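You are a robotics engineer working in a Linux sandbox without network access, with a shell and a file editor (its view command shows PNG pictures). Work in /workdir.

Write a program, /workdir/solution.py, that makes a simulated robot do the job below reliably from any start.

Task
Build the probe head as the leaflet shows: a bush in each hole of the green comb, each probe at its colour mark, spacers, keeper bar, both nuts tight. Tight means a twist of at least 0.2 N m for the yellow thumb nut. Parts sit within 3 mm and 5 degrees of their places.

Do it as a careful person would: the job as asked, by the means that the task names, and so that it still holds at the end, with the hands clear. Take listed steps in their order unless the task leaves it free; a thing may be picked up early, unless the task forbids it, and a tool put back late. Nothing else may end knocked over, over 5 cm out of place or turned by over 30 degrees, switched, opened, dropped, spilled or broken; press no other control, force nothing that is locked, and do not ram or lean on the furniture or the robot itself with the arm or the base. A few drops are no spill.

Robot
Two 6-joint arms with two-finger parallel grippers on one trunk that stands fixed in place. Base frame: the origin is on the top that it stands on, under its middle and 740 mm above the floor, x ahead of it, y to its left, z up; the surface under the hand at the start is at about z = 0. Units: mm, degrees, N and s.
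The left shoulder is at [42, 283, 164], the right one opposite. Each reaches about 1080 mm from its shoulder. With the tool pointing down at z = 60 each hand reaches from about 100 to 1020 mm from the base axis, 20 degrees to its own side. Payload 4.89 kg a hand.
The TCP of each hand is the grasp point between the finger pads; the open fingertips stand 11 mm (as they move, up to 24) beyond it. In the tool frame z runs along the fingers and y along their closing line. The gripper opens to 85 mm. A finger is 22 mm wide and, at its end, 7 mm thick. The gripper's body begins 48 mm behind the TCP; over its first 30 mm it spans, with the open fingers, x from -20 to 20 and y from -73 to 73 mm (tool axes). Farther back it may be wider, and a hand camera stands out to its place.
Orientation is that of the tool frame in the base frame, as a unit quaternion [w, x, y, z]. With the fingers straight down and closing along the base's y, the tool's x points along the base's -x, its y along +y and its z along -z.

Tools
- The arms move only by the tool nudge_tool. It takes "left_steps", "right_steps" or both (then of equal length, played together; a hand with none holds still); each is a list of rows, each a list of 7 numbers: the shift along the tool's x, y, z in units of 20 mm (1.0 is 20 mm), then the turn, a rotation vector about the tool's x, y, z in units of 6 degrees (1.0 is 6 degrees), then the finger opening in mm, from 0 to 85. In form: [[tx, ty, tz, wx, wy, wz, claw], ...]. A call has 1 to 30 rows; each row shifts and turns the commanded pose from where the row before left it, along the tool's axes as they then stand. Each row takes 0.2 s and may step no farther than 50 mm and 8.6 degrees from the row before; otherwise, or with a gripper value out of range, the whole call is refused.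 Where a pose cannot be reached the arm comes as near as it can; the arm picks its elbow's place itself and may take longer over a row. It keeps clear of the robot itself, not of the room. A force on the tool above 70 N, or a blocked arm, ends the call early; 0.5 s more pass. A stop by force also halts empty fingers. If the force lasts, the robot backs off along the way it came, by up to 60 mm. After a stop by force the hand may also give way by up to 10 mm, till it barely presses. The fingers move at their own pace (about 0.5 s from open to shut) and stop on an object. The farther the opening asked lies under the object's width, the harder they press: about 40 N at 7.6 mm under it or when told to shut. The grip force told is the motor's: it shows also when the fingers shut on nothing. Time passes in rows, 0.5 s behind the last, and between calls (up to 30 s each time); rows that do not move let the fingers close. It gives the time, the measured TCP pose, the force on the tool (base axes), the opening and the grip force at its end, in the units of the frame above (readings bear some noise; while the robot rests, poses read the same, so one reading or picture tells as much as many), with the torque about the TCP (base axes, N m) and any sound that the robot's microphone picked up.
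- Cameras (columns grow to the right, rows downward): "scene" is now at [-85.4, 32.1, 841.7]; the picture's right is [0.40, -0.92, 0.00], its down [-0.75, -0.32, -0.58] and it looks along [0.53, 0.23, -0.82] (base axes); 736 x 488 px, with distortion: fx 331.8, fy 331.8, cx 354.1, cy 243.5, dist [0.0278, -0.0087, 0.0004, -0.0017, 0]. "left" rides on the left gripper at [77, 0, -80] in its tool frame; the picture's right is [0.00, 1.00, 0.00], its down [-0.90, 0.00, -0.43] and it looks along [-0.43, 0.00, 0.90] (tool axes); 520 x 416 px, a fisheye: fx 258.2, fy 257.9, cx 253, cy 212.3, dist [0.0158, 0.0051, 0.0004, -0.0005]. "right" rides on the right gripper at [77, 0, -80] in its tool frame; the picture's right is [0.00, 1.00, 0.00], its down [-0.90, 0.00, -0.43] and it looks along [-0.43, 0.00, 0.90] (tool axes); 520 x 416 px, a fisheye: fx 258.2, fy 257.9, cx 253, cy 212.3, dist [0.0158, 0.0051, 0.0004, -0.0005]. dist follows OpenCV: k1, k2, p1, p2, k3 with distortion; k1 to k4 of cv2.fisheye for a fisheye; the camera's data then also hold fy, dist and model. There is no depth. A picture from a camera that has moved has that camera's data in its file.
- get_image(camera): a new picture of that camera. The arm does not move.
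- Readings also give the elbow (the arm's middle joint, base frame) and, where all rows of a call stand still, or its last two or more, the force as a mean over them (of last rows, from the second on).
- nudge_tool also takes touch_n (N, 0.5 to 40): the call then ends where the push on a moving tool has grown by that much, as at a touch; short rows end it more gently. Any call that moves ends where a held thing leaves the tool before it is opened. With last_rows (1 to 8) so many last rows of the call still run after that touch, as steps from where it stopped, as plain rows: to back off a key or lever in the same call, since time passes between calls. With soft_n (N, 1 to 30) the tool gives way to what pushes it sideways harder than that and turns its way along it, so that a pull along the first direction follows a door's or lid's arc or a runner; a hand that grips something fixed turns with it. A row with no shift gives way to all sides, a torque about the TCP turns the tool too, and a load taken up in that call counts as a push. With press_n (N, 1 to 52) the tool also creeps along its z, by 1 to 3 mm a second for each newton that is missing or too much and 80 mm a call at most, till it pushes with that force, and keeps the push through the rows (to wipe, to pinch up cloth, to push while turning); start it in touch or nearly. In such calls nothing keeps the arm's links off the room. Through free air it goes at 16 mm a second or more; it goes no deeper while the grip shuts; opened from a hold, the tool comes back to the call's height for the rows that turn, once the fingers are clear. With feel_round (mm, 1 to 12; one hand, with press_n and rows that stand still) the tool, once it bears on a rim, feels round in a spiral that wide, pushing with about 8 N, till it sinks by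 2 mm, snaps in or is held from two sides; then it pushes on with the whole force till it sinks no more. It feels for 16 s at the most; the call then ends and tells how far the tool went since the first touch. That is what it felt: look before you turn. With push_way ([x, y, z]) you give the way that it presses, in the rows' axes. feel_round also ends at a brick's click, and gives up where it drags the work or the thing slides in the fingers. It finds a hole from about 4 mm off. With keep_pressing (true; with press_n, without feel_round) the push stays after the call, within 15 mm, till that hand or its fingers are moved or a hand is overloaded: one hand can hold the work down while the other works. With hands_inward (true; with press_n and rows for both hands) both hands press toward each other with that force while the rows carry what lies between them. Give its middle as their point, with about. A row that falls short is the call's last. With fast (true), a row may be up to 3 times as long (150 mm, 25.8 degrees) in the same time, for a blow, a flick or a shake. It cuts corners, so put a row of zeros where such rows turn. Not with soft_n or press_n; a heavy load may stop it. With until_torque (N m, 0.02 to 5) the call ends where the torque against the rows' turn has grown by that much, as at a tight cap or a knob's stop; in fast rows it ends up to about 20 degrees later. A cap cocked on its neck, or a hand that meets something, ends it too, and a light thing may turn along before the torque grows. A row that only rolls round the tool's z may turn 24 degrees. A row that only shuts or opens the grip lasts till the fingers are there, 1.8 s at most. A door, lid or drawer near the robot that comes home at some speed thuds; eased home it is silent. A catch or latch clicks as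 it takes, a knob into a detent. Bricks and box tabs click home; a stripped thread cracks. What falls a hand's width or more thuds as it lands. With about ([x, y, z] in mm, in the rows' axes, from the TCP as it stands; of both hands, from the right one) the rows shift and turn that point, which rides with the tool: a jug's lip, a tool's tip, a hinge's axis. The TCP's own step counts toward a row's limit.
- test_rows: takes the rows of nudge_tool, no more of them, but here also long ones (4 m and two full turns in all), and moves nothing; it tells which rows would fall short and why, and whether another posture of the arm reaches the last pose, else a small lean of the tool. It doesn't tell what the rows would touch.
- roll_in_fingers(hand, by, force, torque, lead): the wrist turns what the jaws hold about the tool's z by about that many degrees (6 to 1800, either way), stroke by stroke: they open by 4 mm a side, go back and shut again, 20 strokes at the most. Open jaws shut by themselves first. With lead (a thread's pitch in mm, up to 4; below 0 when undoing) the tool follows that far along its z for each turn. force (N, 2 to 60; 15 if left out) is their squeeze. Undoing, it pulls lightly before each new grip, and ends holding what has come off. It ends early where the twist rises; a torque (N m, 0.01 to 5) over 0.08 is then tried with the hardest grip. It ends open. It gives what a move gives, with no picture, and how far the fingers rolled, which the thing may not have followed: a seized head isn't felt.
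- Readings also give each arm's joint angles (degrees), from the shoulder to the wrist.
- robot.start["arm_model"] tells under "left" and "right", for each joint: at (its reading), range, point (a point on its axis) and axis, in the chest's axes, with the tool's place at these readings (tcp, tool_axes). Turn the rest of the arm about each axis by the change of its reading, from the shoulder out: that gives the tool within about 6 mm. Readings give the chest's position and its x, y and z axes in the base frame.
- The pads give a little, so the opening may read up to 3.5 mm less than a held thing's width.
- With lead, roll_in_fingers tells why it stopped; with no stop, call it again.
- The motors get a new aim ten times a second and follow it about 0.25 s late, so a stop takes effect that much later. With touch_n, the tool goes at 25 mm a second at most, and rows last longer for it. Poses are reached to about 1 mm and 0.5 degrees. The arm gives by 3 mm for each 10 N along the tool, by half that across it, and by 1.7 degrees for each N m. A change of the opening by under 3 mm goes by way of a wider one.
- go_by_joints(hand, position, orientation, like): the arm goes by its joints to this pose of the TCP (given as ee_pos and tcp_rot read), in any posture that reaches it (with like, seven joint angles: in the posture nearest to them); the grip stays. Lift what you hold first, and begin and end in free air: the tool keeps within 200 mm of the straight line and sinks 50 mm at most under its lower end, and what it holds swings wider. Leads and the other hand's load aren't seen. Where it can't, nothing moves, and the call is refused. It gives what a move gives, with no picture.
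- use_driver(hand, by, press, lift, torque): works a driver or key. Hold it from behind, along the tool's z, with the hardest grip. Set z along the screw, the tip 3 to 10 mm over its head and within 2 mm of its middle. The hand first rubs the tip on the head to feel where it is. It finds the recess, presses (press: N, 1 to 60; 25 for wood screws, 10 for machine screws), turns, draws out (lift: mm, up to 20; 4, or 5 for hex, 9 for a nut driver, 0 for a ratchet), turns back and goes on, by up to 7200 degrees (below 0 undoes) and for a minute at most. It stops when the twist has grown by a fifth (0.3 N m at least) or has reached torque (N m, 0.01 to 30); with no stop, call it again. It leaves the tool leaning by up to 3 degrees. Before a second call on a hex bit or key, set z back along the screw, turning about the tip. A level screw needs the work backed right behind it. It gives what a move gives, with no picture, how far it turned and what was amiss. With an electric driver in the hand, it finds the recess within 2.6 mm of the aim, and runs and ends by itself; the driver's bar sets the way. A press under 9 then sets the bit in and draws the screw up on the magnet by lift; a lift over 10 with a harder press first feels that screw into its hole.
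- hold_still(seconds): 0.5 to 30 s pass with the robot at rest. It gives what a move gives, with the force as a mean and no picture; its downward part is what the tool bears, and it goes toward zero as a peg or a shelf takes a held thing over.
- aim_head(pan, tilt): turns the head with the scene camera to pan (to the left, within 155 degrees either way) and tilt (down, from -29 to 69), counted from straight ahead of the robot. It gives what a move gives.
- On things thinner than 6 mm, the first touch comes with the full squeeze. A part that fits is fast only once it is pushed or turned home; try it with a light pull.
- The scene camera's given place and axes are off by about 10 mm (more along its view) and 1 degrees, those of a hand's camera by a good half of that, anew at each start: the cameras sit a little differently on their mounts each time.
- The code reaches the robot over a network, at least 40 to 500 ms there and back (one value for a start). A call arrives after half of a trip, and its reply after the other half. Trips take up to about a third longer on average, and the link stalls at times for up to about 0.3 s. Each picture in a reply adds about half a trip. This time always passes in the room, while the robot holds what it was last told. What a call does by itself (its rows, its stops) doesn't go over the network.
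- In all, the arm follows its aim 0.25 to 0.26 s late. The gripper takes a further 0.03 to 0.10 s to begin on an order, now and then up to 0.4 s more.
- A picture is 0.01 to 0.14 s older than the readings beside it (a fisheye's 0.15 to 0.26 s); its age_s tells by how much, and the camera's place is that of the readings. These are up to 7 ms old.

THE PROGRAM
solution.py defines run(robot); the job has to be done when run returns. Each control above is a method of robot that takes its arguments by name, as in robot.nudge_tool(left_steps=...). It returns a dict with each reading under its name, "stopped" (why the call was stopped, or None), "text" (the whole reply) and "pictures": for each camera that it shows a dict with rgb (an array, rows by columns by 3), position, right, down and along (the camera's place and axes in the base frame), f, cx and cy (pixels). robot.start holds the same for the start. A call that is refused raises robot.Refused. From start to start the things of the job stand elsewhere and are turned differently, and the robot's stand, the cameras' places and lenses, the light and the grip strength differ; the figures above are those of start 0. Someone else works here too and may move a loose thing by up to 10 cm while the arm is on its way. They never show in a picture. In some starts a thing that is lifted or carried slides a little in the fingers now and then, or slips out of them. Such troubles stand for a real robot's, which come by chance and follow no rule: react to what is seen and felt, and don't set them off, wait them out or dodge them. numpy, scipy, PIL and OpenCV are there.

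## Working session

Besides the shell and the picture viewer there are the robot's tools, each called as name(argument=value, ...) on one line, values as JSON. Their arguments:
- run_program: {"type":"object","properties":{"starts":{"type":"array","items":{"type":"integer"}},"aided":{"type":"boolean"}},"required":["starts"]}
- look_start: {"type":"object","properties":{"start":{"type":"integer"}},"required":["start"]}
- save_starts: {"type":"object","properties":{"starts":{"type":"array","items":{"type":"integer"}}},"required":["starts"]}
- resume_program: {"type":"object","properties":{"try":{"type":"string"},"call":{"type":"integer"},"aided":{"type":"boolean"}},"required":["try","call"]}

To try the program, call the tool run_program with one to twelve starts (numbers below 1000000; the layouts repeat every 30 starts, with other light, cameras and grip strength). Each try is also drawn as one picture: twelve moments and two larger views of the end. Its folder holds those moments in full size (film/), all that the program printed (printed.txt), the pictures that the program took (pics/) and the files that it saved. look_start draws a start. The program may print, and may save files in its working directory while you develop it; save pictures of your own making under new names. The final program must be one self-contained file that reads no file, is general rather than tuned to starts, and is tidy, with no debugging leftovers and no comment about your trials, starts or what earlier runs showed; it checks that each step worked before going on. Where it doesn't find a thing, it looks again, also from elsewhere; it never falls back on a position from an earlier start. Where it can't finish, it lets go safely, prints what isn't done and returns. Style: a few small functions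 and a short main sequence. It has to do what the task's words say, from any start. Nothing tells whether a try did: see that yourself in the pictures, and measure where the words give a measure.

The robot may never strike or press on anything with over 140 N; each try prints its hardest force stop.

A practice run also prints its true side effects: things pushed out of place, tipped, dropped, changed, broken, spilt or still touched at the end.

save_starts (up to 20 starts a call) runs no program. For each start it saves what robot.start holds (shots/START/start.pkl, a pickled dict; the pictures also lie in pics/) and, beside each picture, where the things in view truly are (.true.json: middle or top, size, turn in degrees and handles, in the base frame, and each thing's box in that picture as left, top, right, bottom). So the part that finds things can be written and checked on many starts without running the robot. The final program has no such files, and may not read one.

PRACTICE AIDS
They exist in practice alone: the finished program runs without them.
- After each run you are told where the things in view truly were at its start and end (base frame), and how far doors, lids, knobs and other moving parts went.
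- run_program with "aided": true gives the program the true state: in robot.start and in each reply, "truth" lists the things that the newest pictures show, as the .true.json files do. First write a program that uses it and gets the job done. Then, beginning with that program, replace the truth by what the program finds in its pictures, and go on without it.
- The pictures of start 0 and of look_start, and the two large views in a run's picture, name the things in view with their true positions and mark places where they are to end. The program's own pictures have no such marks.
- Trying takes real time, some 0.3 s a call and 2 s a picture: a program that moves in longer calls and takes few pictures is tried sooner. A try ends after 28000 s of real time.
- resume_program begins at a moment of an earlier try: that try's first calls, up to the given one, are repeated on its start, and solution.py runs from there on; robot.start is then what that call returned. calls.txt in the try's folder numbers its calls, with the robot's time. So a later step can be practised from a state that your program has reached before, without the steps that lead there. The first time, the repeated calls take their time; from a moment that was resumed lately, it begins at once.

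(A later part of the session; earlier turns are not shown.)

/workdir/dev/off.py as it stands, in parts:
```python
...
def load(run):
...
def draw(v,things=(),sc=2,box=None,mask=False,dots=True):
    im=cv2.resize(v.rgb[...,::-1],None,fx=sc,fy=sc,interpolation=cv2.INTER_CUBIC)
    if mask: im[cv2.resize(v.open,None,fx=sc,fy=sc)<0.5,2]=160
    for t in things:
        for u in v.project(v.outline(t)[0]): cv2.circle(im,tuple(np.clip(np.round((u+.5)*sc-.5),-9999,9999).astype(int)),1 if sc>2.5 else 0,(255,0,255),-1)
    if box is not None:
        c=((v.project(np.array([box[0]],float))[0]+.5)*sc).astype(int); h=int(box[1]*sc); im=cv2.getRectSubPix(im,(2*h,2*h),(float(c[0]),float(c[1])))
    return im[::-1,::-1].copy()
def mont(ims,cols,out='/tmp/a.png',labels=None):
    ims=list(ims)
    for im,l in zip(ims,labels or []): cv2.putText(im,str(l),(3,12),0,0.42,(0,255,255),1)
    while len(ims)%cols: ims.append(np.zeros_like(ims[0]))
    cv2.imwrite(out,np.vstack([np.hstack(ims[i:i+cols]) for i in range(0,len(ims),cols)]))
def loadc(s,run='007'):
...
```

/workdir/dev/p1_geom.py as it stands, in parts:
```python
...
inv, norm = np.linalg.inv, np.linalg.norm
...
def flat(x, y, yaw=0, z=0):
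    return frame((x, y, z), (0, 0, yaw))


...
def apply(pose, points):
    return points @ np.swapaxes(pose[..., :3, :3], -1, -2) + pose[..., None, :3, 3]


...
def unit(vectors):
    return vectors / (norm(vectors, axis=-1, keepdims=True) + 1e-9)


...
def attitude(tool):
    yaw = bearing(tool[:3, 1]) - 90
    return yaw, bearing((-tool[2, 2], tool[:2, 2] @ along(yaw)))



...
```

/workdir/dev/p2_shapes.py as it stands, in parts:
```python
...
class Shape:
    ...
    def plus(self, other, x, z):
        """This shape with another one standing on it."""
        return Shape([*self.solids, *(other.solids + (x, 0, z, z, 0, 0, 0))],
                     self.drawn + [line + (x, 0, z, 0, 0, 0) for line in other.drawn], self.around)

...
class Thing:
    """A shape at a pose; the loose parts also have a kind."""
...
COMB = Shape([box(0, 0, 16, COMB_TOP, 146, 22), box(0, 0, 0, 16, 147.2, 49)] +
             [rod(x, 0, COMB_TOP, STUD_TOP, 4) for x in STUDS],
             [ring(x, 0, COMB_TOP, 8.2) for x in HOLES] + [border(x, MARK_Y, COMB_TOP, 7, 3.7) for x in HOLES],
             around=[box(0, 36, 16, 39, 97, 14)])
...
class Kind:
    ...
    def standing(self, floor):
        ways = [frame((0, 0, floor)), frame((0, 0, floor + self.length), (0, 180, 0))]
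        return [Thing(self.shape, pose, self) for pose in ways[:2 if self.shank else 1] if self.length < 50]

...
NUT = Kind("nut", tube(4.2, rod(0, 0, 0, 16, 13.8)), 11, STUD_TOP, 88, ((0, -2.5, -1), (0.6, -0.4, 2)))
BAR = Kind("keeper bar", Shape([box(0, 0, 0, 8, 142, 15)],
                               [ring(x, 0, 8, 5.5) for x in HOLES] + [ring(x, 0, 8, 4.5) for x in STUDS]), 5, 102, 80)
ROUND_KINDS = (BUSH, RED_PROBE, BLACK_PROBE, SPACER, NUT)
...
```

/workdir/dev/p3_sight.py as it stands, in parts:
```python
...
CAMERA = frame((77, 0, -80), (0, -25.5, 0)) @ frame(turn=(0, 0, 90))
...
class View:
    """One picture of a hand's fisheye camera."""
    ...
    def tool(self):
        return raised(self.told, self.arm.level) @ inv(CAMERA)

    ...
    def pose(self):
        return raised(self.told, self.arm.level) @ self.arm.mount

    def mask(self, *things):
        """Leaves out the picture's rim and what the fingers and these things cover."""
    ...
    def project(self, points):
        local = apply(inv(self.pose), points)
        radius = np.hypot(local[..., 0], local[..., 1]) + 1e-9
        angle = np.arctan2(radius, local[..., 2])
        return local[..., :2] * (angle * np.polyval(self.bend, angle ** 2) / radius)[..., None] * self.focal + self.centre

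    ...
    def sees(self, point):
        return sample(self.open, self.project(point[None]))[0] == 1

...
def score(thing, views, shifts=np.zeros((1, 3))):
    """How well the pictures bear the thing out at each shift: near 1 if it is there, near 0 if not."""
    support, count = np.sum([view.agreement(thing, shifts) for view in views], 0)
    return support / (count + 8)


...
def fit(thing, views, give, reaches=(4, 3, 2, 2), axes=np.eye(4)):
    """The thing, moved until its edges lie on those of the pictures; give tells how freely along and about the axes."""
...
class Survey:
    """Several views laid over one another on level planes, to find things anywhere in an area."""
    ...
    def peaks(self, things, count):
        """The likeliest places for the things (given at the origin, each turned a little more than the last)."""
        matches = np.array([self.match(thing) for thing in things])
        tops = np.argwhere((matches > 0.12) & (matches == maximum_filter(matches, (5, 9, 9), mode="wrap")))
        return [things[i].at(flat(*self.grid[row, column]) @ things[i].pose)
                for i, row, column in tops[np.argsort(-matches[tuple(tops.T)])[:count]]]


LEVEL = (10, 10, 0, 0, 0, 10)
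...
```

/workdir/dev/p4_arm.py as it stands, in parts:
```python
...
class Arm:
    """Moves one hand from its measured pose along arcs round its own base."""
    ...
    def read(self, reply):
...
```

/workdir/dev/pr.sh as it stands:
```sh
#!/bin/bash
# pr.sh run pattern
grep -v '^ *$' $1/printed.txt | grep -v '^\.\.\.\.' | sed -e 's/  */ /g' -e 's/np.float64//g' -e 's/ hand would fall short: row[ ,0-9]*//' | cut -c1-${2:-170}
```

```bash
cd /workdir; dev/pr.sh runs/008_start7 190 | sed -e "s/ (row [0-9]*: / (/" | awk '/=== bush -18/{s=1} /=== red probe -90/{s=0} /=== red probe -18/{s=1} /=== spacer/{s=0} !s' | grep -v "test \['fetch'\]" | head -120
```

```text
#21 31s overview ('left', '[286.4 77. -0. ] t0 s0.77', -2, '[ 402.2 -166. 0. ] t0 s0.61') (9 cpu)
#21 31s add =========== bush -90
#45 63s survey ke84(298,455) bu73(368,415) bu71(427,475) bu71(368,475) bu64(399,296) bu63(489,325) bu54(483,400) buT97_38(302,323) spT11_33(295,401) spT11_33(295,472) spT12_33(295,436) spT88
#46 63s pick ('left', 'bush [368. 415.7 10.7] t0 s0.73', '[368. 415.7 64.7] yaw 30 p 0.0')
#48 96s look_closely d [-0.3 0.3 0.1] s0.81 
#51 100s look_closely d [-0.2 -0. 0.2] s0.87 
#54 104s pick ('held [ 0.5 0. 54.3] r [ 0. -0.1 0. ] s0.00', 23.3) 
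#57 108s look_at_held held [ 0.7 0.4 54.5] r [ 0. 1.2 -0. ] s0.58 
#59 111s look_at_held held [ 0.5 0.5 54.8] r [ 0. 1.2 -0. ] s0.59 
#61 112s look_at_held held [ 0.6 0.5 54.6] r [0. 1. 0.] s0.58 
#63 114s look_at_held held [ 0.4 0.5 54.8] r [0. 1.1 0. ] s0.57 
#63 114s aim ('[196.3 80.2 113.5] yaw -2 p 0.9', '[286.8 77.3 -0. ] t0 s0.75') 
 #65 119s ['insert'] nudge z 81.7 [-0.4 -0.8 0. ] stopped in row 7 (left hand): TOUCH
#68 122s height_over_seat 0.1 
#68 122s add =========== bush -54
#69 122s pick ('left', 'bush [427.9 475.5 10.8] t0 s0.72', '[427.9 475.5 64.8] yaw 31 p 0.0')
#71 126s look_closely d [-0.4 0.2 0.1] s0.78 
#74 130s look_closely d [-0.2 0.2 0.3] s0.83 
#77 135s pick ('held [-0.4 0. 54.3] r [0. 0.1 0. ] s0.00', 23.1) 
#80 140s look_at_held held [-0.5 0.5 54.7] r [ 0. 1.2 -0. ] s0.60 
#82 142s look_at_held held [-0.8 0.5 55.1] r [0. 1. 0.] s0.60 
#82 142s aim ('[230.4 78.9 113.1] yaw -2 p 1.1', '[286.1 77.1 0. ] t0 s0.68') 
 #83 144s ['insert'] nudge z 107.5 [-1.5 -2. -0.6] stopped in row 5 (left hand): TOUCH
 #84 151s ['insert'] nudge z 82.0 [-0.3 1.1 0.5] the left tool went since the first touch: [-0.1, -1.3, 0.0] | stopped in row 5 (left hand): it sank and bears again, or is held from two side
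#88 155s height_over_seat 0.8 
#187 289s add =========== red probe -90
#238 364s survey ke84(298,455) buT97_38(302,323) spT11_33(295,401) spT11_33(295,472) spT12_33(295,436) spT88_32(269,309) spT78_32(511,132) spT11_32(295,545) spT10_32(295,365) nuT3_74(150,-24
#239 364s pick ('right', 'red probe [ 368.4 -164.8 10.2] t0 s0.48', '[ 368.4 -164.8 80.2] yaw 20 p 0.0')
#241 397s look_closely d [ 0.7 -0.3 -0.1] s0.48 
#244 401s look_closely d [ 0.1 0.1 -0.4] s0.51 
#246 405s pick ('held [ 0. 0. 70.3] r [ 0. -0.1 0. ] s0.00', 17.0) 
#249 408s look_at_held held [ 3.9 -0.3 77.4] r [0.1 9.9 0. ] s0.43 
#252 412s look_at_held held [ 7.2 -0.2 77.8] r [ 0.1 14.8 -0. ] s0.33 
#254 414s look_at_held held [-1.3 -0.4 72.5] r [ 0.1 -0.1 0. ] s0.38 
#257 417s look_at_held held [-0.5 -0.7 78.2] r [0.2 5.5 0. ] s0.41 
#260 420s look_at_held held [ 1.4 -0.5 81.2] r [0.2 9.6 0. ] s0.42 
#262 424s aim ('[185.3 81. 149.6] yaw -2 p 9.5', '[286.8 76.4 0. ] t0 s0.64') 
 #264 428s ['insert'] nudge z 123.3 [-1. 0.5 2. ] stopped in row 7 (right hand): TOUCH
#267 431s height_over_seat 0.5 
#415 621s add =========== spacer -128
#416 621s pick ('right', 'spacer [ 167.9 -165. 0.2] t0 s0.64', '[ 167.9 -165. 34.2] yaw 36 p 0.0')
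#418 625s look_closely d [ 0.5 0. -0. ] s0.64 
#421 628s look_closely d [0.1 0.1 0.4] s0.62 
#424 632s pick ('held [-0.1 -0. 34. ] r [0. 0.1 0. ] s0.00', 17.1) 
#427 636s look_at_held held [-0.4 -0.3 34.9] r [ 0. -0.3 0. ] s0.47 
Trying again: the comb is not where it was seen.
 #428 test ['survey']: right(row 13: joint 3 at its end (1 is at the shoulder); short by 34.0 mm and 1.0 degrees; no clear posture reaches the
 #429 test ['survey']: right(row 19: joint 3 at its end (1 is at the shoulder); short by 21.0 mm and 6.0 degrees; no clear posture rea
 #430 test ['survey']: right(row 12: joint 3 at its end (1 is at the shoulder); short by 36.0 mm and 3.0 degrees; no clear posture reaches the
 #431 test ['survey']: right(row 11: joint 3 at its end (1 is at the shoulder); short by 17.0 mm and 3.0 degrees; no clear posture reaches
 #432 test ['survey']: right(row 11: joint 3 at its end (1 is at the shoulder); short by 31.0 mm and 2.0 degrees; no clear posture reaches the
 #436 test ['survey']: right(row 7: joint 3 at its end (1 is at the shoulder); short by 17.0 mm and 6.0 degrees; no c
 #437 test ['survey']: right(row 7: the arm would meet the other arm; short by 6.0 mm and 2.0 degrees; no clear posture reaches the last pos
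 #438 test ['survey']: right(row 8: joint 3 at its end (1 is at the shoulder); short by 8.0 mm and 4
 #439 test ['survey']: right(row 5: the arm would meet the other arm; short by 5.0 mm and 0.0 degrees; no clear posture reaches the last pose f
 #440 test ['survey']: right(row 13: the arm would meet the other arm; short by 7.0 mm and 4.0 deg
 #441 test ['survey']: right(row 5: the arm would meet the other arm; short by 9.0 mm and 1.0 degrees; no clear posture reaches the last pos
 #442 test ['survey']: right(row 6: joint 3 at its end (1 is at the shoulder); short by 18.0 mm and 5.0 degrees; no clear posture reac
 #443 test ['survey']: right(row 7: joint 3 at its end (1 is at the shoul
 #481 685s ['survey'] nudge z 196.7 [0.1 0.3 0.5] heard: thud | stopped in row 11 (right hand): the held thing left the tool; the commanded pose is now the measured one
Trying again: the spacer slipped out of the fingers.
#536 756s survey nuT3_74(150,-247) nuT2_70(243,-329) sp49(263,-144) ke72(298,454) buT178_37(196,80) spT94_36(448,-66) buT179_33(376,73) buT179_33(232,79) buT176_32(269,76) buT178_30(304,75) 
#537 756s pick ('left', 'spacer [ 263.3 -144.8 8.4] t0 s0.49', '[ 263.3 -144.8 42.4] yaw -61 p 0.0')
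#540 794s look_closely d [-0.4 0.2 0.1] s0.54 
#543 798s look_closely d [0.1 0.3 0.2] s0.63 
#546 802s pick ('held [ 1.1 -0. 34.1] r [ 0. -0.1 0. ] s0.00', 17.2) 
#549 806s look_at_held held [ 0.4 0.4 34.2] r [-0. 0.1 0. ] s0.49 
Trying again: the comb is not where it was seen.
#600 863s survey nuT3_74(150,-247) nuT2_70(243,-329) ke79(297,455) spT91_38(59,437) buT177_33(232,79) buT178_32(304,75) buT92_32(291,591) buT178_31(268,76) (121 cpu)
#603 900s look_at_held held [-4.4 0.5 43.6] r [-0. 0.6 -0. ] s0.42 
Trying again: the comb is not where it was seen.
#603 900s put_down [ 263.1 -144.3 8.7]
#606 906s look_at_held held [-3.8 0.7 43.6] r [-0. 1.7 -0. ] s0.39 
 #615 test ['survey']: right(row 22: joint 3 at its end (1 is at the shoulder); short by 22.0 mm and 0.0 degrees; no clear posture
 #616 test ['survey']: right(row 22: joint 3 at its end (1 is at the shoulder); short by 11.0 mm and 1.0 degre
 #617 test ['survey']: right(row 22: joint 3 at its end (1 is at the shoulder); short by 31.0 mm and 1.0 degrees; no clear pos
 #618 test ['survey']: right(row 23: joint 3 at its end (1 is at the shoulder); short by 21.0 mm and 2.0 degrees; 
 #619 test ['survey']: right(row 24: joint 3 at its end (1 is at the shoulder); short by 43.0 mm and 2.0 degrees; no c
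 #620 test ['survey']: right(row 27: joint 3 at its end (1 is at the shoulder); short by 44.0 mm and 1.0 degrees; another posture of the arm r
 #621 test ['survey']: right(row 23: joint 3 at its end (1 is at the shoulder); short by 7.0 mm and 1.0 degrees; n
 #622 test ['survey']: right(row 25: joint 3 at its end (1 is at the shoulder); short by 32.0 mm and 4.0 degrees; another post
 #623 test ['survey']: right(row 26: joint 3 at its end (1 is at the shoulder); short by 30.0 mm and 1.0 degrees; another posture of the a
 #624 test ['survey']: right(row 23: joint 3 at its end (1 is at the shoulder); short by 41.0 mm and 6.0 degrees; 
 #625 test ['survey']: right(row 24: joint 3 at its end (1 is at the shoulder); short by 41.0 mm and 3.0 degrees; no c
 #626 test ['survey']: right(row 25: joint 3 at its end (1 is at the shoulder); short by 11.0 mm and 1.0 degrees; no clear
 #627 test ['survey']: right(row 24: joint 3 at its end (1 is at the shoulder); short by 21.0 mm and 2.0 degrees; no c
 #628 test ['survey']: right(row 30: the arm would meet the other arm; short by 18.0 mm and 0.0 degrees; no clear posture reaches the last pos
 #629 test ['survey']: right(row 26: the arm would meet the other arm; short by 37.0 mm and 5.0 degrees; no clear posture reac
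 #630 test ['survey']: right(row 29: the arm would meet the other arm; short by 47.0 mm and 0.0 degrees; no clear posture reaches the last
 #631 test ['survey']: right(row 23: joint 3 at its end (1 is at the shoulder); short by 40.0 mm and 2.0 degrees; 
 #632 test ['survey']: right(row 25: the arm would meet the other arm; short by 38.0 mm and 5.0 degrees; no clear posture 
#676 982s survey buT92_32(291,591) ke73(297,455) nuT2_75(150,-248) nuT5_70(243,-329) sp47(262,-143) spT87_47(118,-279) buT179_40(196,80) buT179_38(232,78) buT179_36(269,76) buT179_34(341,73)
#677 982s pick ('right', 'spacer [ 262.5 -143.3 8.3] t0 s0.48', '[ 262.5 -143.3 42.3] yaw 38 p 0.0')
#679 1016s look_closely d [ 0.3 -0.1 -0.1] s0.62 
#682 1020s look_closely d [0.2 0. 0.1] s0.67 
#685 1024s pick ('held [ 0.4 -0. 33.8] r [0. 0.1 0. ] s0.00', 17.4) 
#688 1027s look_at_held held [ 0.3 -0.2 34.3] r [ 0. -0.2 0. ] s0.50 
Trying again: the comb is not where it was seen.
 #696 test ['survey']: right(row 2: the arm would meet the other arm; short by 5.0 mm and 1.0 degrees; no clear posture reaches the la
 #697 test ['survey']: right(row 2: the arm would meet the other arm; short by 7.0 mm and 0.0 degrees; no clear posture reaches the la
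 #698 test ['survey']: right(row 4: the arm would meet the other arm; short by 7.0 mm and 4.0 degrees; no clear posture 
 #699 test ['survey']: right(row 3: the arm would meet the other arm; short by 10.0 mm and 3.0 degrees; no clear posture reaches
 #700 test ['survey']: right(row 6: joint 3 at its end (1 is at the shoulder); short by 6.0 mm and 7.0 deg
 #701 test ['survey']: right(row 3: the arm would meet the other arm; short by 32.0 mm and 6.0 degrees; no clear posture reaches the l
 #702 test ['survey']: right(row 3: the arm would meet the other arm; short by 19.0 mm and 5.0 degrees; no clear posture reaches th
 #703 test ['survey']: right(row 4: the arm would meet the other arm; short by 13.0 mm and 5.0 degrees; no clear posture rea
 #704 test ['survey']: right(row 4: joint 3 at its end (1 is at the shoulder); short by 3.0 mm a
 #705 test ['survey']: right(row 3: the arm would meet the other arm; short by 10.0 mm and 2.0 degrees; another posture of the arm reache
#747 1086s survey buT92_32(291,591) ke67(298,454) nuT6_74(243,-329) nuT3_73(150,-248) spT88_53(118,-279) buT178_33(376,72) buT177_33(340,73) (105 cpu)
#750 1121s look_at_held held [ 0.2 -0.3 34.5] r [0. 0.4 0. ] s0.49 
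Trying again: the comb is not where it was seen.
#750 1121s put_down [ 263. -143.4 8.3]
#753 1127s look_at_held held [ 0.7 -0.2 34.3] r [0. 1.6 0. ] s0.46 
 #755 1131s ['put_down'] nudge z 42.3 [ 0.4 -0.2 -0.1] stopped in row 6 (right hand): TOUCH
#812 1205s survey sp0(263,-143) nuT6_74(243,-329) nuT3_73(150,-248) spT88_53(118,-279) ke78(298,455) spT81_38(512,130) buT179_33(375,73) buT92_33(51,433) buT178_33(232,78) buT178_32(195,81) 
#813 1205s pick ('left', 'spacer [ 263. -143.4 8.3] t0 s0.00', '[ 263. -143.4 42.3] yaw -52 p 0.0')
#815 1242s look_closely d [0.6 1. 0.1] s0.52 
#818 1246s look_closely d [-0.1 0.3 0.4] s0.61 
#821 1250s pick ('held [ 1. 0. 33.9] r [0. 0.2 0. ] s0.00', 17.6) 
#824 1253s look_at_held held [-0.3 0.3 33.9] r [-0. -0.6 0. ] s0.49 
```

```bash
cd /workdir; cat >> dev/off.py <<'E'
KINDS={k.name:k for k in (*ROUND_KINDS,BAR)}
class Run:
    def __init__(s,run):
        s.log=pickle.load(open(f'/workdir/runs/{run}/log.pkl','rb')); s.ev=pickle.load(open(f'/workdir/runs/{run}/events.pkl','rb'))
        class R: start=s.log[0][2]
        s.R=R; s.pics=[i for i,l in enumerate(s.log) if l[0]=='get_image']
    def state(s,n,before=False):
        if before: return [e for e in s.ev if e[0]<n][-1][3]
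        return next((e for e in s.ev if e[0]>=n),s.ev[-1])[3]
    def view(s,n):
        name,kw,rep=s.log[n]; a=Arm(s.R,kw['camera']); a.mount,a.level,a.grey=s.ev[-1][3]['arms'][a.name][:3]
        a.read(next(l[2] for l in s.log[n::-1] if 'left_ee_pos' in l[2]))
        p=dict(rep['pictures'][a.name]); p['rgb']=cv2.imdecode(p['rgb'],1); v=View(p,a); v.rgb=p['rgb']; v.n=n; v.tag=kw['tag']; v.truth=rep.get('truth'); v.width=a.width
        return v
    def comb(s,n):
        st=s.state(n); sh=COMB
        for k,x in s.state(n,True)['built']: sh=sh.plus(KINDS[k].head,x,KINDS[k].seat)
        return Thing(sh,st['comb'][1])
    def held(s,v,before=False):
        h=s.state(v.n,before)['arms'][v.arm.name][3]
        return h and Thing(KINDS[h[0]].shape,v.tool@h[1],KINDS[h[0]])
    def tagged(s,end,a=0,b=1e9): return [n for n in s.pics if s.log[n][1]['tag'].endswith(end) and a<=n<=b]
E
cat > /tmp/o.py <<'E'
exec(open('/workdir/dev/off.py').read())
r=Run('008_start7'); ims=[];lab=[]
for n in (57,249,427):
    v=r.view(n); h=r.held(v,True); c=r.comb(n)
    ims.append(draw(v,[],4,(h.middle,60))); ims.append(draw(v,[h],4,(h.middle,60)))
mont(ims[::2]+ims[1::2],3)
v=r.view(427); h=r.held(v,True); c=r.comb(427); v.mask(h); print(score(c,[v]),fit(c,[v],LEVEL).score)
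cv2.imwrite('/tmp/b.png',draw(v,[c],2.6,mask=True))
E
python /tmp/o.py
```

```text
[0.33] 0.404301942024027
```

View /tmp/a.png

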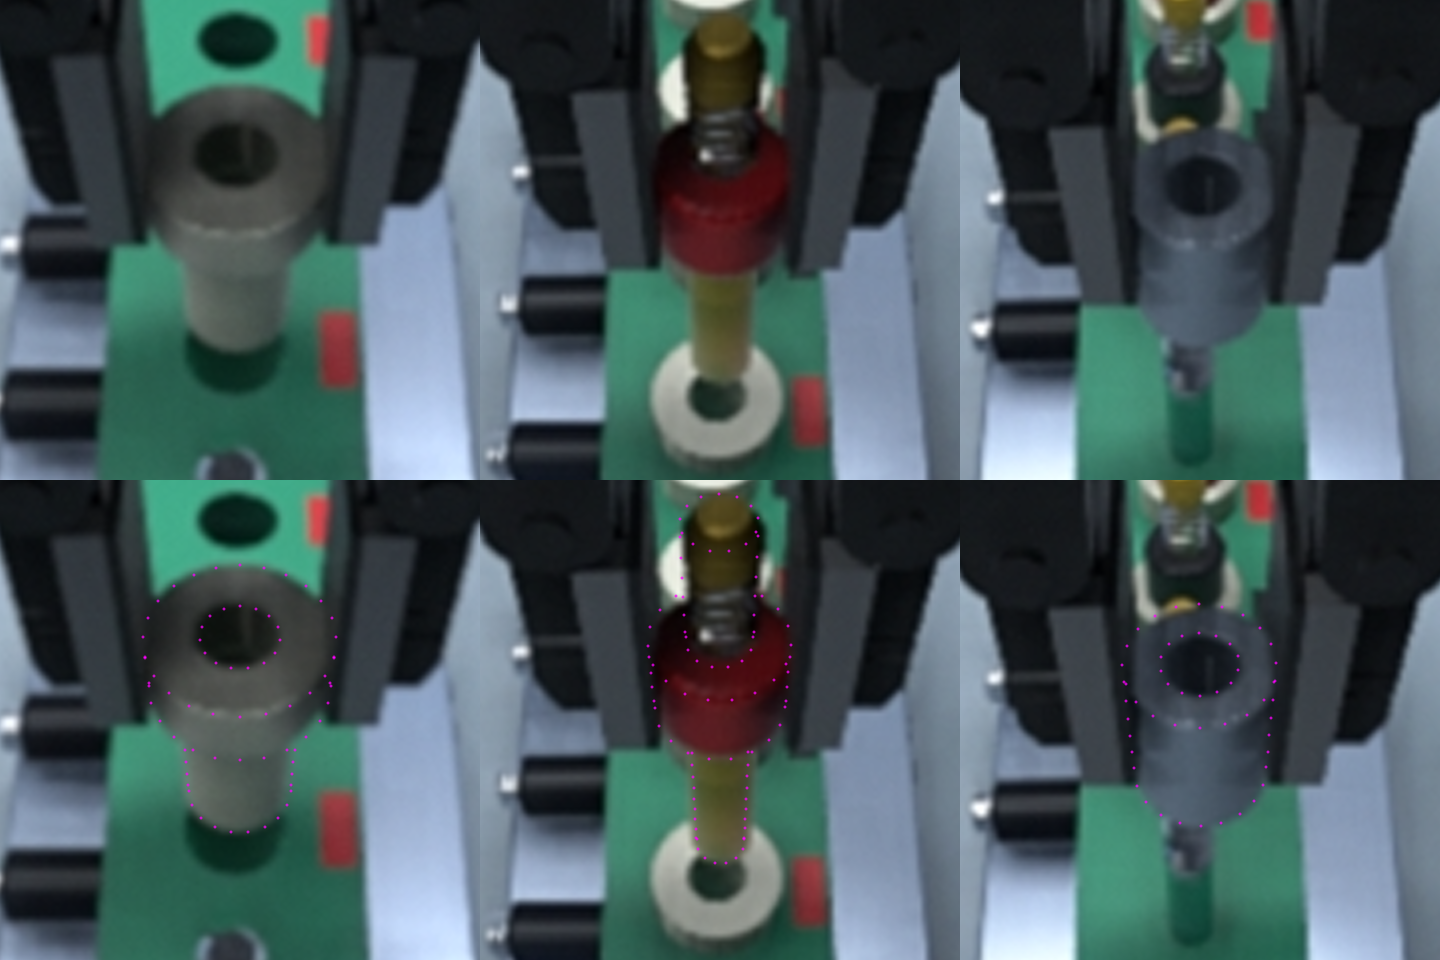

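View /tmp/b.png

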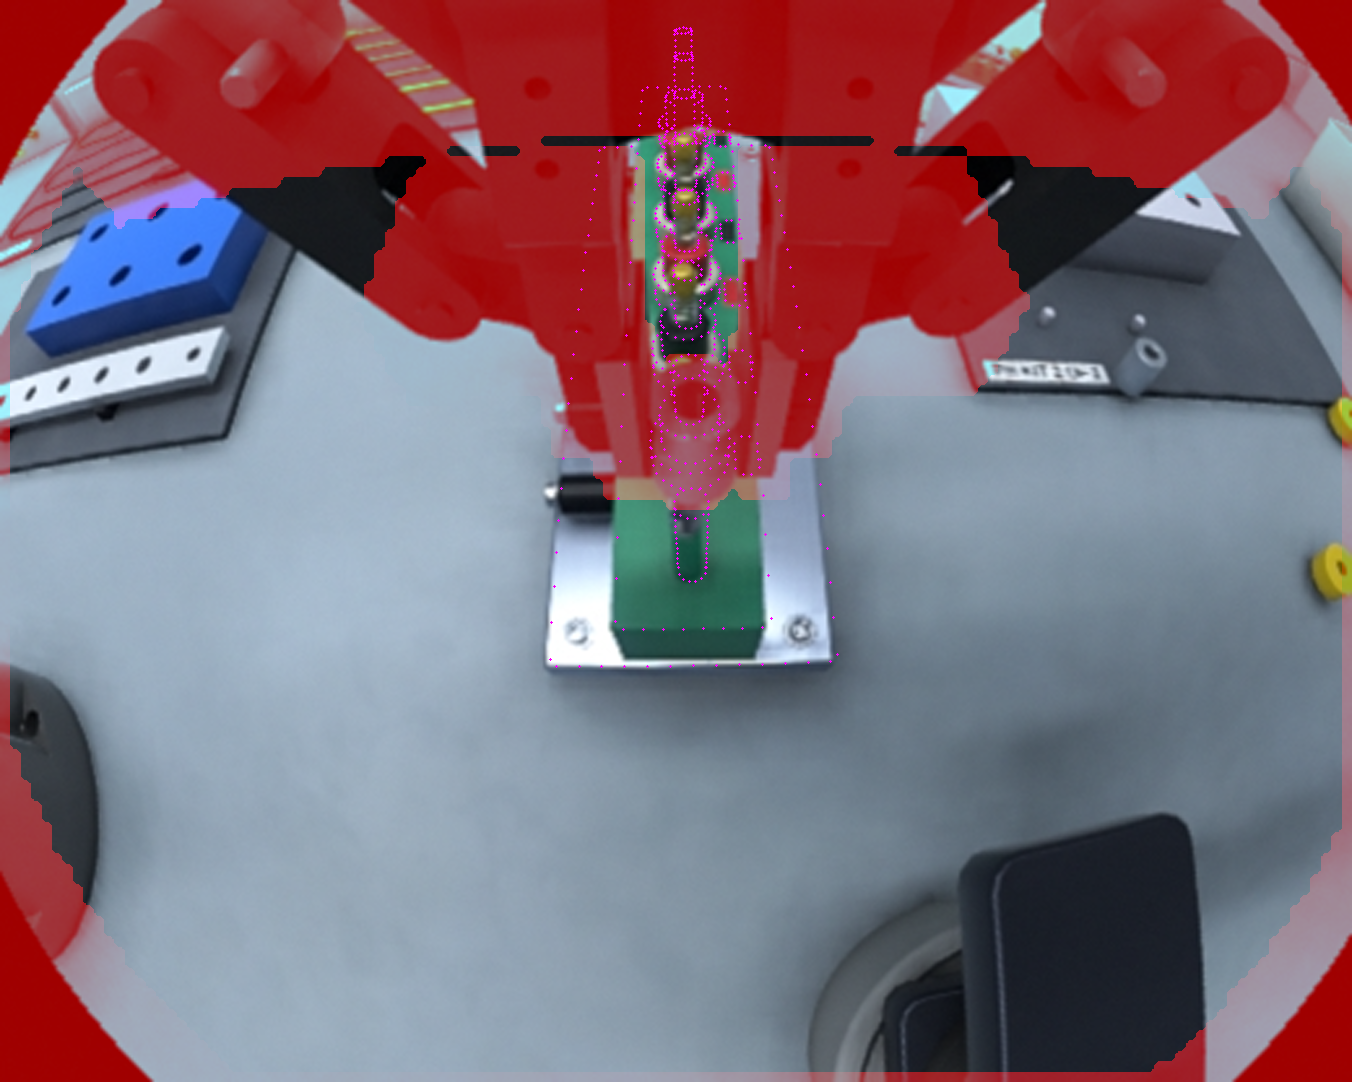

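```bash
cd /workdir; cat > /tmp/o.py <<'E'
exec(open('/workdir/dev/off.py').read())
r=Run(sys.argv[1]); last=None
for n in r.pics:
    kw,rep=r.log[n][1:]; a=kw['camera']; rd=next(l[2] for l in r.log[n::-1] if 'left_ee_pos' in l[2])
    if not 3<rd[a+'_grip_width']<31 or rd[a+'_gripper_force']<10: last=None; continue
    p=rep['pictures'][a]; axes=np.transpose([p[k] for k in ('right','down','along')]); T=np.eye(4); T[:3,:3]=axes; T[:3,3]=p['position']; T=T@inv(CAMERA)
    c=[(norm(t['centre']-T[:3,3]),t) for t in rep['truth'] if 'comb' not in t['name']]
    if not c: continue
    d,t=min(c,key=lambda x:x[0]); l=(inv(T)@(*t['centre'],1))[:3]
    if d>70: continue
    cur=(t['name'][-6:],l.round(1),t['tilt'],round(attitude(T)[1],1),rd[a+'_grip_width'])
    if last is None or norm(l-last[1])>1.3 or abs(cur[2]-last[2])>0: print(n,'' if last is None else '   ->',*cur,kw['tag'][-14:]); last=cur
E
python /tmp/o.py 008_start7
```

```text
57  g bush [ 0.4 -1.  34.3] 0 0.1 22.8 m/look_at_held
59    -> g bush [ 0.3 -0.7 34. ] 1 1.1 22.8 m/look_at_held
80  g bush [-1.1 -0.4 34.5] 1 0.2 23.1 m/look_at_held
100  g bush [-0.4 -0.5 35.4] 0 -0.4 23.3 m/look_at_held
102    -> g bush [-0.6 -0.3 35.3] 1 0.8 23.3 m/look_at_held
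126  g bush [-0.7 -0.1 34.8] 1 -0.0 23.3 m/look_at_held
147  g bush [ 0.1 -0.1 34.8] 1 -0.1 23.5 m/look_at_held
151    -> g bush [-0.8 -0.9 34.2] 1 1.4 22.6 m/look_at_held
173  g bush [ 0.1 -0.3 34.4] 0 0.3 24.2 m/look_at_held
175    -> g bush [-0.6  0.1 34.3] 2 2.0 24.2 m/look_at_held
177    -> g bush [-0.9 -0.7 34.2] 1 1.5 24.2 m/look_at_held
249   probe [ 1.3 -0.4 30.2] 0 0.0 17.0 m/look_at_held
252    ->  probe [ 1.2 -0.3 30.7] 10 9.9 17.0 m/look_at_held
254    ->  probe [ 1.1  0.3 30.7] 15 14.8 17.0 m/look_at_held
257    ->  probe [ 0.8 -0.1 30.2] 0 0.1 17.0 m/look_at_held
260    ->  probe [ 0.3  0.3 30. ] 6 5.7 17.0 m/look_at_held
279   probe [ 0.7 -0.2 28.7] 0 -0.2 16.7 m/look_at_held
282    ->  probe [ 0.9 -0.6 28.9] 10 9.6 16.7 m/look_at_held
285    ->  probe [ 1.1  0.3 28.2] 15 14.7 16.7 m/look_at_held
289    ->  probe [ 0.1 -0.3 28.8] 16 15.5 16.7 m/look_at_held
306   probe [ 1.  -0.4 31. ] 0 0.3 16.9 m/look_at_held
309    ->  probe [ 1.5  0.  30.8] 10 10.3 16.9 m/look_at_held
312    ->  probe [ 1.8 -0.7 30.7] 15 15.3 16.9 m/look_at_held
315    ->  probe [ 1.8  0.3 30.7] 1 1.0 16.9 m/look_at_held
318    ->  probe [ 1.  -0.6 30.3] 6 6.3 16.9 m/look_at_held
337   probe [-0.1  0.5 30.4] 0 0.4 17.0 m/look_at_held
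340    ->  probe [ 0.7  0.1 29.7] 9 9.7 16.6 m/look_at_held
342    ->  probe [ 0.1 -0.2 30. ] 10 10.2 16.6 m/look_at_held
345    ->  probe [ 0.9  0.2 30.1] 14 14.5 16.6 m/look_at_held
348    ->  probe [ 0.6  0.2 29.4] 19 19.4 16.6 m/look_at_held
366   probe [ 0.3 -0.  29.5] 0 0.1 16.8 m/look_at_held
369    ->  probe [ 0.5  0.2 29.8] 9 9.5 16.8 m/look_at_held
372    ->  probe [ 0.8  0.2 29.4] 15 15.5 16.8 m/look_at_held
375    ->  probe [-0.   0.3 30.2] 1 1.4 16.8 m/look_at_held
378    ->  probe [ 0.3 -0.2 29.6] 6 6.0 16.8 m/look_at_held
397   probe [ 1.6 -0.2 30. ] 0 0.3 16.2 m/look_at_held
400    ->  probe [ 2.1 -0.5 29.6] 11 11.2 16.2 m/look_at_held
403    ->  probe [ 1.8 -0.3 29.1] 2 1.7 16.2 m/look_at_held
406    ->  probe [ 1.6 -0.3 29.5] 6 6.0 16.2 m/look_at_held
408    ->  probe [ 1.3 -0.3 29.3] 8 8.4 16.2 m/look_at_held
427  spacer [ 0.6 -0.2 22.7] 1 -0.3 17.1 m/look_at_held
435    -> spacer [ 0.7 -0.3 22.9] 7 -6.9 17.1 add/survey
470    -> spacer [ 0.6 -0.1 22.7] 8 -7.3 17.1 add/survey
473    -> spacer [ 0.3 -0.2 23. ] 7 -6.7 17.1 add/survey
476    -> spacer [ 0.3  0.  22.3] 8 -7.3 17.1 add/survey
479    -> spacer [ 0.9  0.6 22.6] 7 -7.1 17.1 add/survey
549  spacer [ 0.1 -0.7 20.7] 0 0.3 17.2 m/look_at_held
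552    -> spacer [ 0.5  0.8 20.7] 7 -6.9 17.2 add/survey
573    -> spacer [ 0.5 -0.5 20.6] 7 -7.0 16.7 add/survey
576    -> spacer [-0.9  0.1 22.9] 6 -7.0 16.7 add/survey
585    -> spacer [-0.1 -1.  23.4] 6 -7.2 16.7 add/survey
591    -> spacer [ 0.9  0.3 23.3] 6 -7.1 16.7 add/survey
600    -> spacer [ 0.2 -0.9 23.7] 6 -6.8 16.7 add/survey
603    -> spacer [-1.4 -0.2 26.2] 2 -0.1 16.4 m/look_at_held
688  spacer [ 1.7 -0.2 22.1] 0 0.0 17.4 m/look_at_held
692    -> spacer [ 0.2  0.2 22. ] 7 -7.2 17.4 add/survey
717    -> spacer [ 1.4  0.8 22. ] 7 -6.9 17.4 add/survey
750    -> spacer [ 1.1 -0.  22.4] 1 -0.2 17.4 m/look_at_held
753    -> spacer [ 1.1 -0.1 22. ] 0 0.7 17.4 n/look_at_held
824  spacer [ 0.1 -0.8 20.8] 1 0.5 17.6 m/look_at_held
827    -> spacer [-0.5 -0.2 21. ] 7 -6.9 17.6 add/survey
854    -> spacer [ 0.9 -0.4 21.4] 7 -7.0 17.6 add/survey
878    -> spacer [ 0.3 -0.4 20.7] 1 -0.7 16.9 m/look_at_held
```

```bash
cd /workdir; cat > /tmp/o.py <<'E'
exec(open('/workdir/dev/off.py').read())
r=Run('008_start7'); ims=[]
def side(v,pose,x0,x1,z0,z1,sc=7):
    # image on the plane through the axis facing the camera
    e=(inv(pose)@(*v.pose[:3,3],1))[:3]; a=np.array([-e[1],e[0],0])/norm(e[:2])
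    Z,X=np.meshgrid(np.arange(z1,z0,-1/sc),np.arange(x0,x1,1/sc),indexing='ij'); P=apply(pose,(X[...,None]*a+Z[...,None]*(0,0,1)).reshape(-1,3)).reshape(*X.shape,3)
    im=cv2.remap(v.rgb[...,::-1].copy(),v.project(P).astype(np.float32),None,cv2.INTER_CUBIC); im=(255*(im/255)**0.6).astype(np.uint8)
    for z in range(int(np.ceil(z0/10))*10,int(z1),10): rr=int((z1-z)*sc); im[rr,::5]=(0,255,255); cv2.putText(im,str(z),(0,rr),0,0.4,(0,255,255))
    for x in (-4,4): im[::6,int((x-x0)*sc)]=(255,0,255)
    cv2.putText(im,'%.0f'%np.degrees(np.arctan2(e[2]-60,norm(e[:2]))),(150,12),0,0.45,(0,255,0))
    return im
c=r.comb(427)
for n,x in ((267,-90),(427,-18),(549,54),(603,54)):
    v=r.view(n); cc=fit(r.comb(n+1),[v],LEVEL); ims.append(side(v,cc.pose@flat(x,0,0,22),-14,14,-8,90))
for n in (244,249,279,337):
    v=r.view(n); st=r.state(n+(2 if n==244 else 0),n!=244); h=st['arms']['right'][3]; ims.append(side(v,v.tool@h[1],-14,14,-8,90))
mont(ims,8)
ims=[]
for s in (0,5,6,16):
    arms,views,log=loadc(s); vs=[v for v in views if v.tag=='nut'][:2]
    for v in vs:
        g=Survey([v],v.tool[:2,3]-40,v.tool[:2,3]+40).peaks(NUT.standing(0)+NUT.standing(8),1)[0]; g=fit(g,[v],(3,3,3,0,0,0)); ims.append(draw(v,[g],5,(g.middle,36)))
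mont(ims,4,'/tmp/b.png')
E
python /tmp/o.py
```

```text
(no output)
```

View /tmp/a.png

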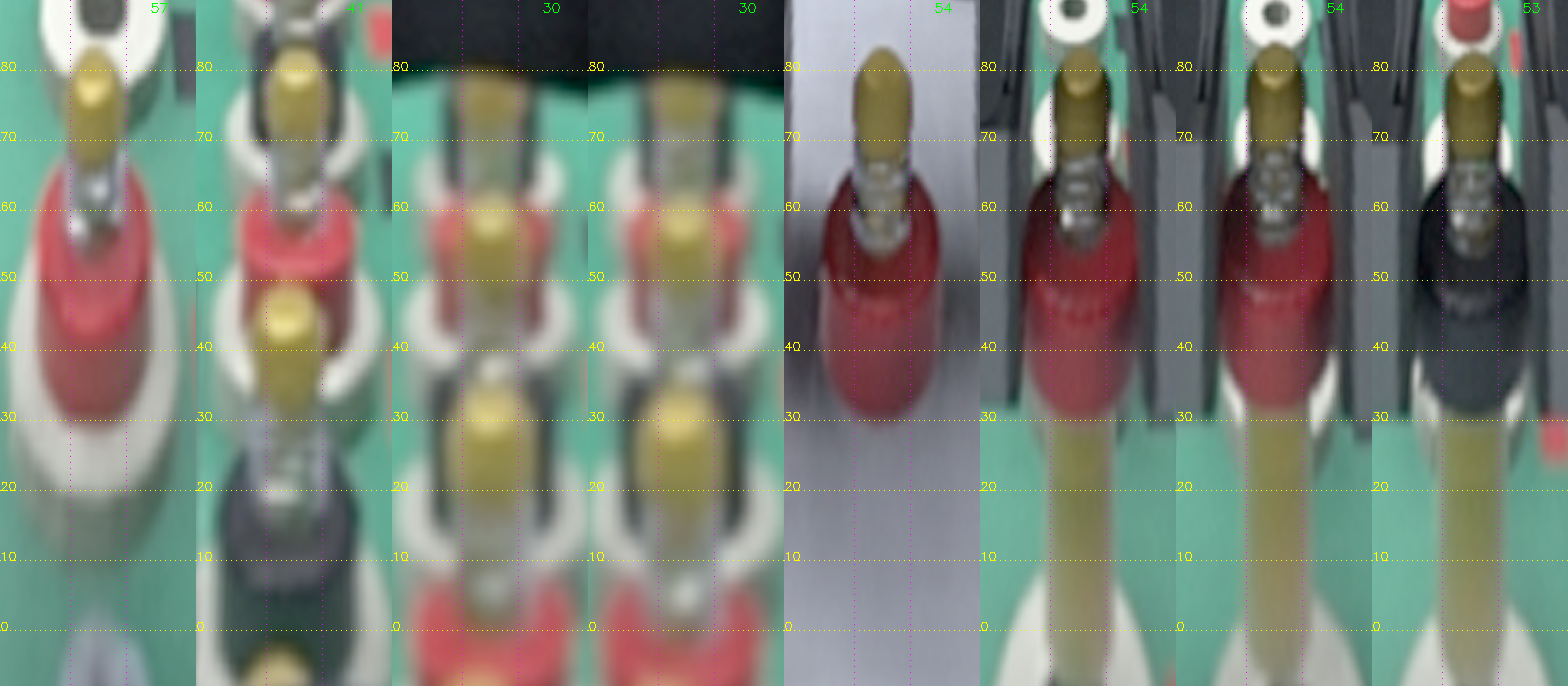

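View /tmp/b.png

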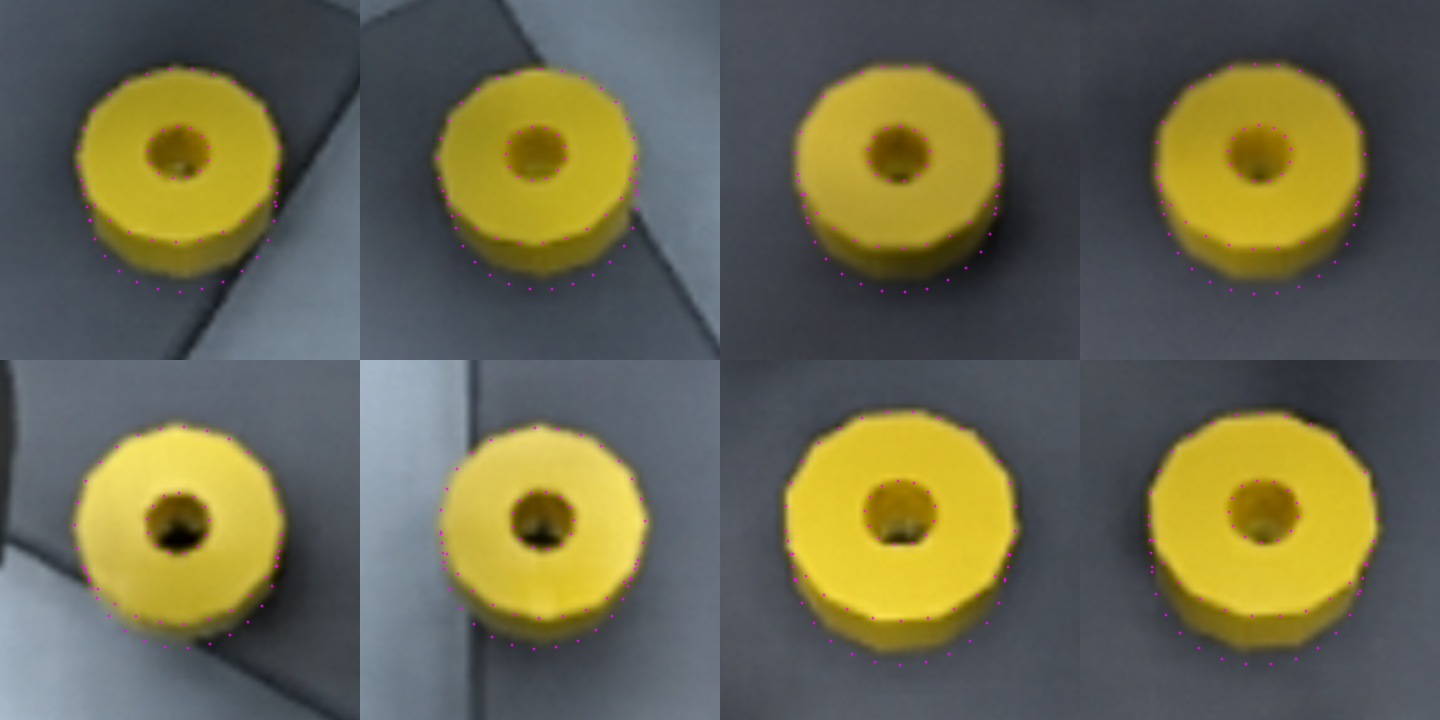

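```bash
cd /workdir; cat > /tmp/o.py <<'E'
exec(open('/workdir/dev/off.py').read())
r=Run('008_start7'); ims=[];lab=[]
print({str(t) for l in r.log for t in (l[2].get('truth') or []) if 'nut' in t['name']})
c=[]
for P in ((150,-248,8),(243,-329,16)):
    P=np.array(P,float); cc=[]
    for n in r.pics:
        p=list(r.log[n][2]['pictures'].values())[0]; d=np.array(p['position'])-P; el=np.degrees(np.arcsin(d[2]/norm(d)))
        if el<50 and norm(d)<330 and -unit(d)@p['along']>0.55: cc.append((el*norm(d),n,el))
    k=0
    for _,n,el in sorted(cc)[:25]:
        v=r.view(n)
        if v.sees(P) and k<6: ims.append(draw(v,[],6,(P,20))); lab.append('%d %.0f'%(n,el)); k+=1
mont(ims,6,labels=lab)
E
python /tmp/o.py; grep -ho '"name": "[^"]*nut[^}]*' shots/*/pics/*.true.json | head -3
```

```text
{"{'name': 'yellow thumb nut', 'centre': [150.0, -248.0, 8.0], 'size': [27.0, 27.0, 16.0], 'yaw': 56.0, 'tilt': 0, 'foot_top_z': [0.0, 16.0]}"}
```

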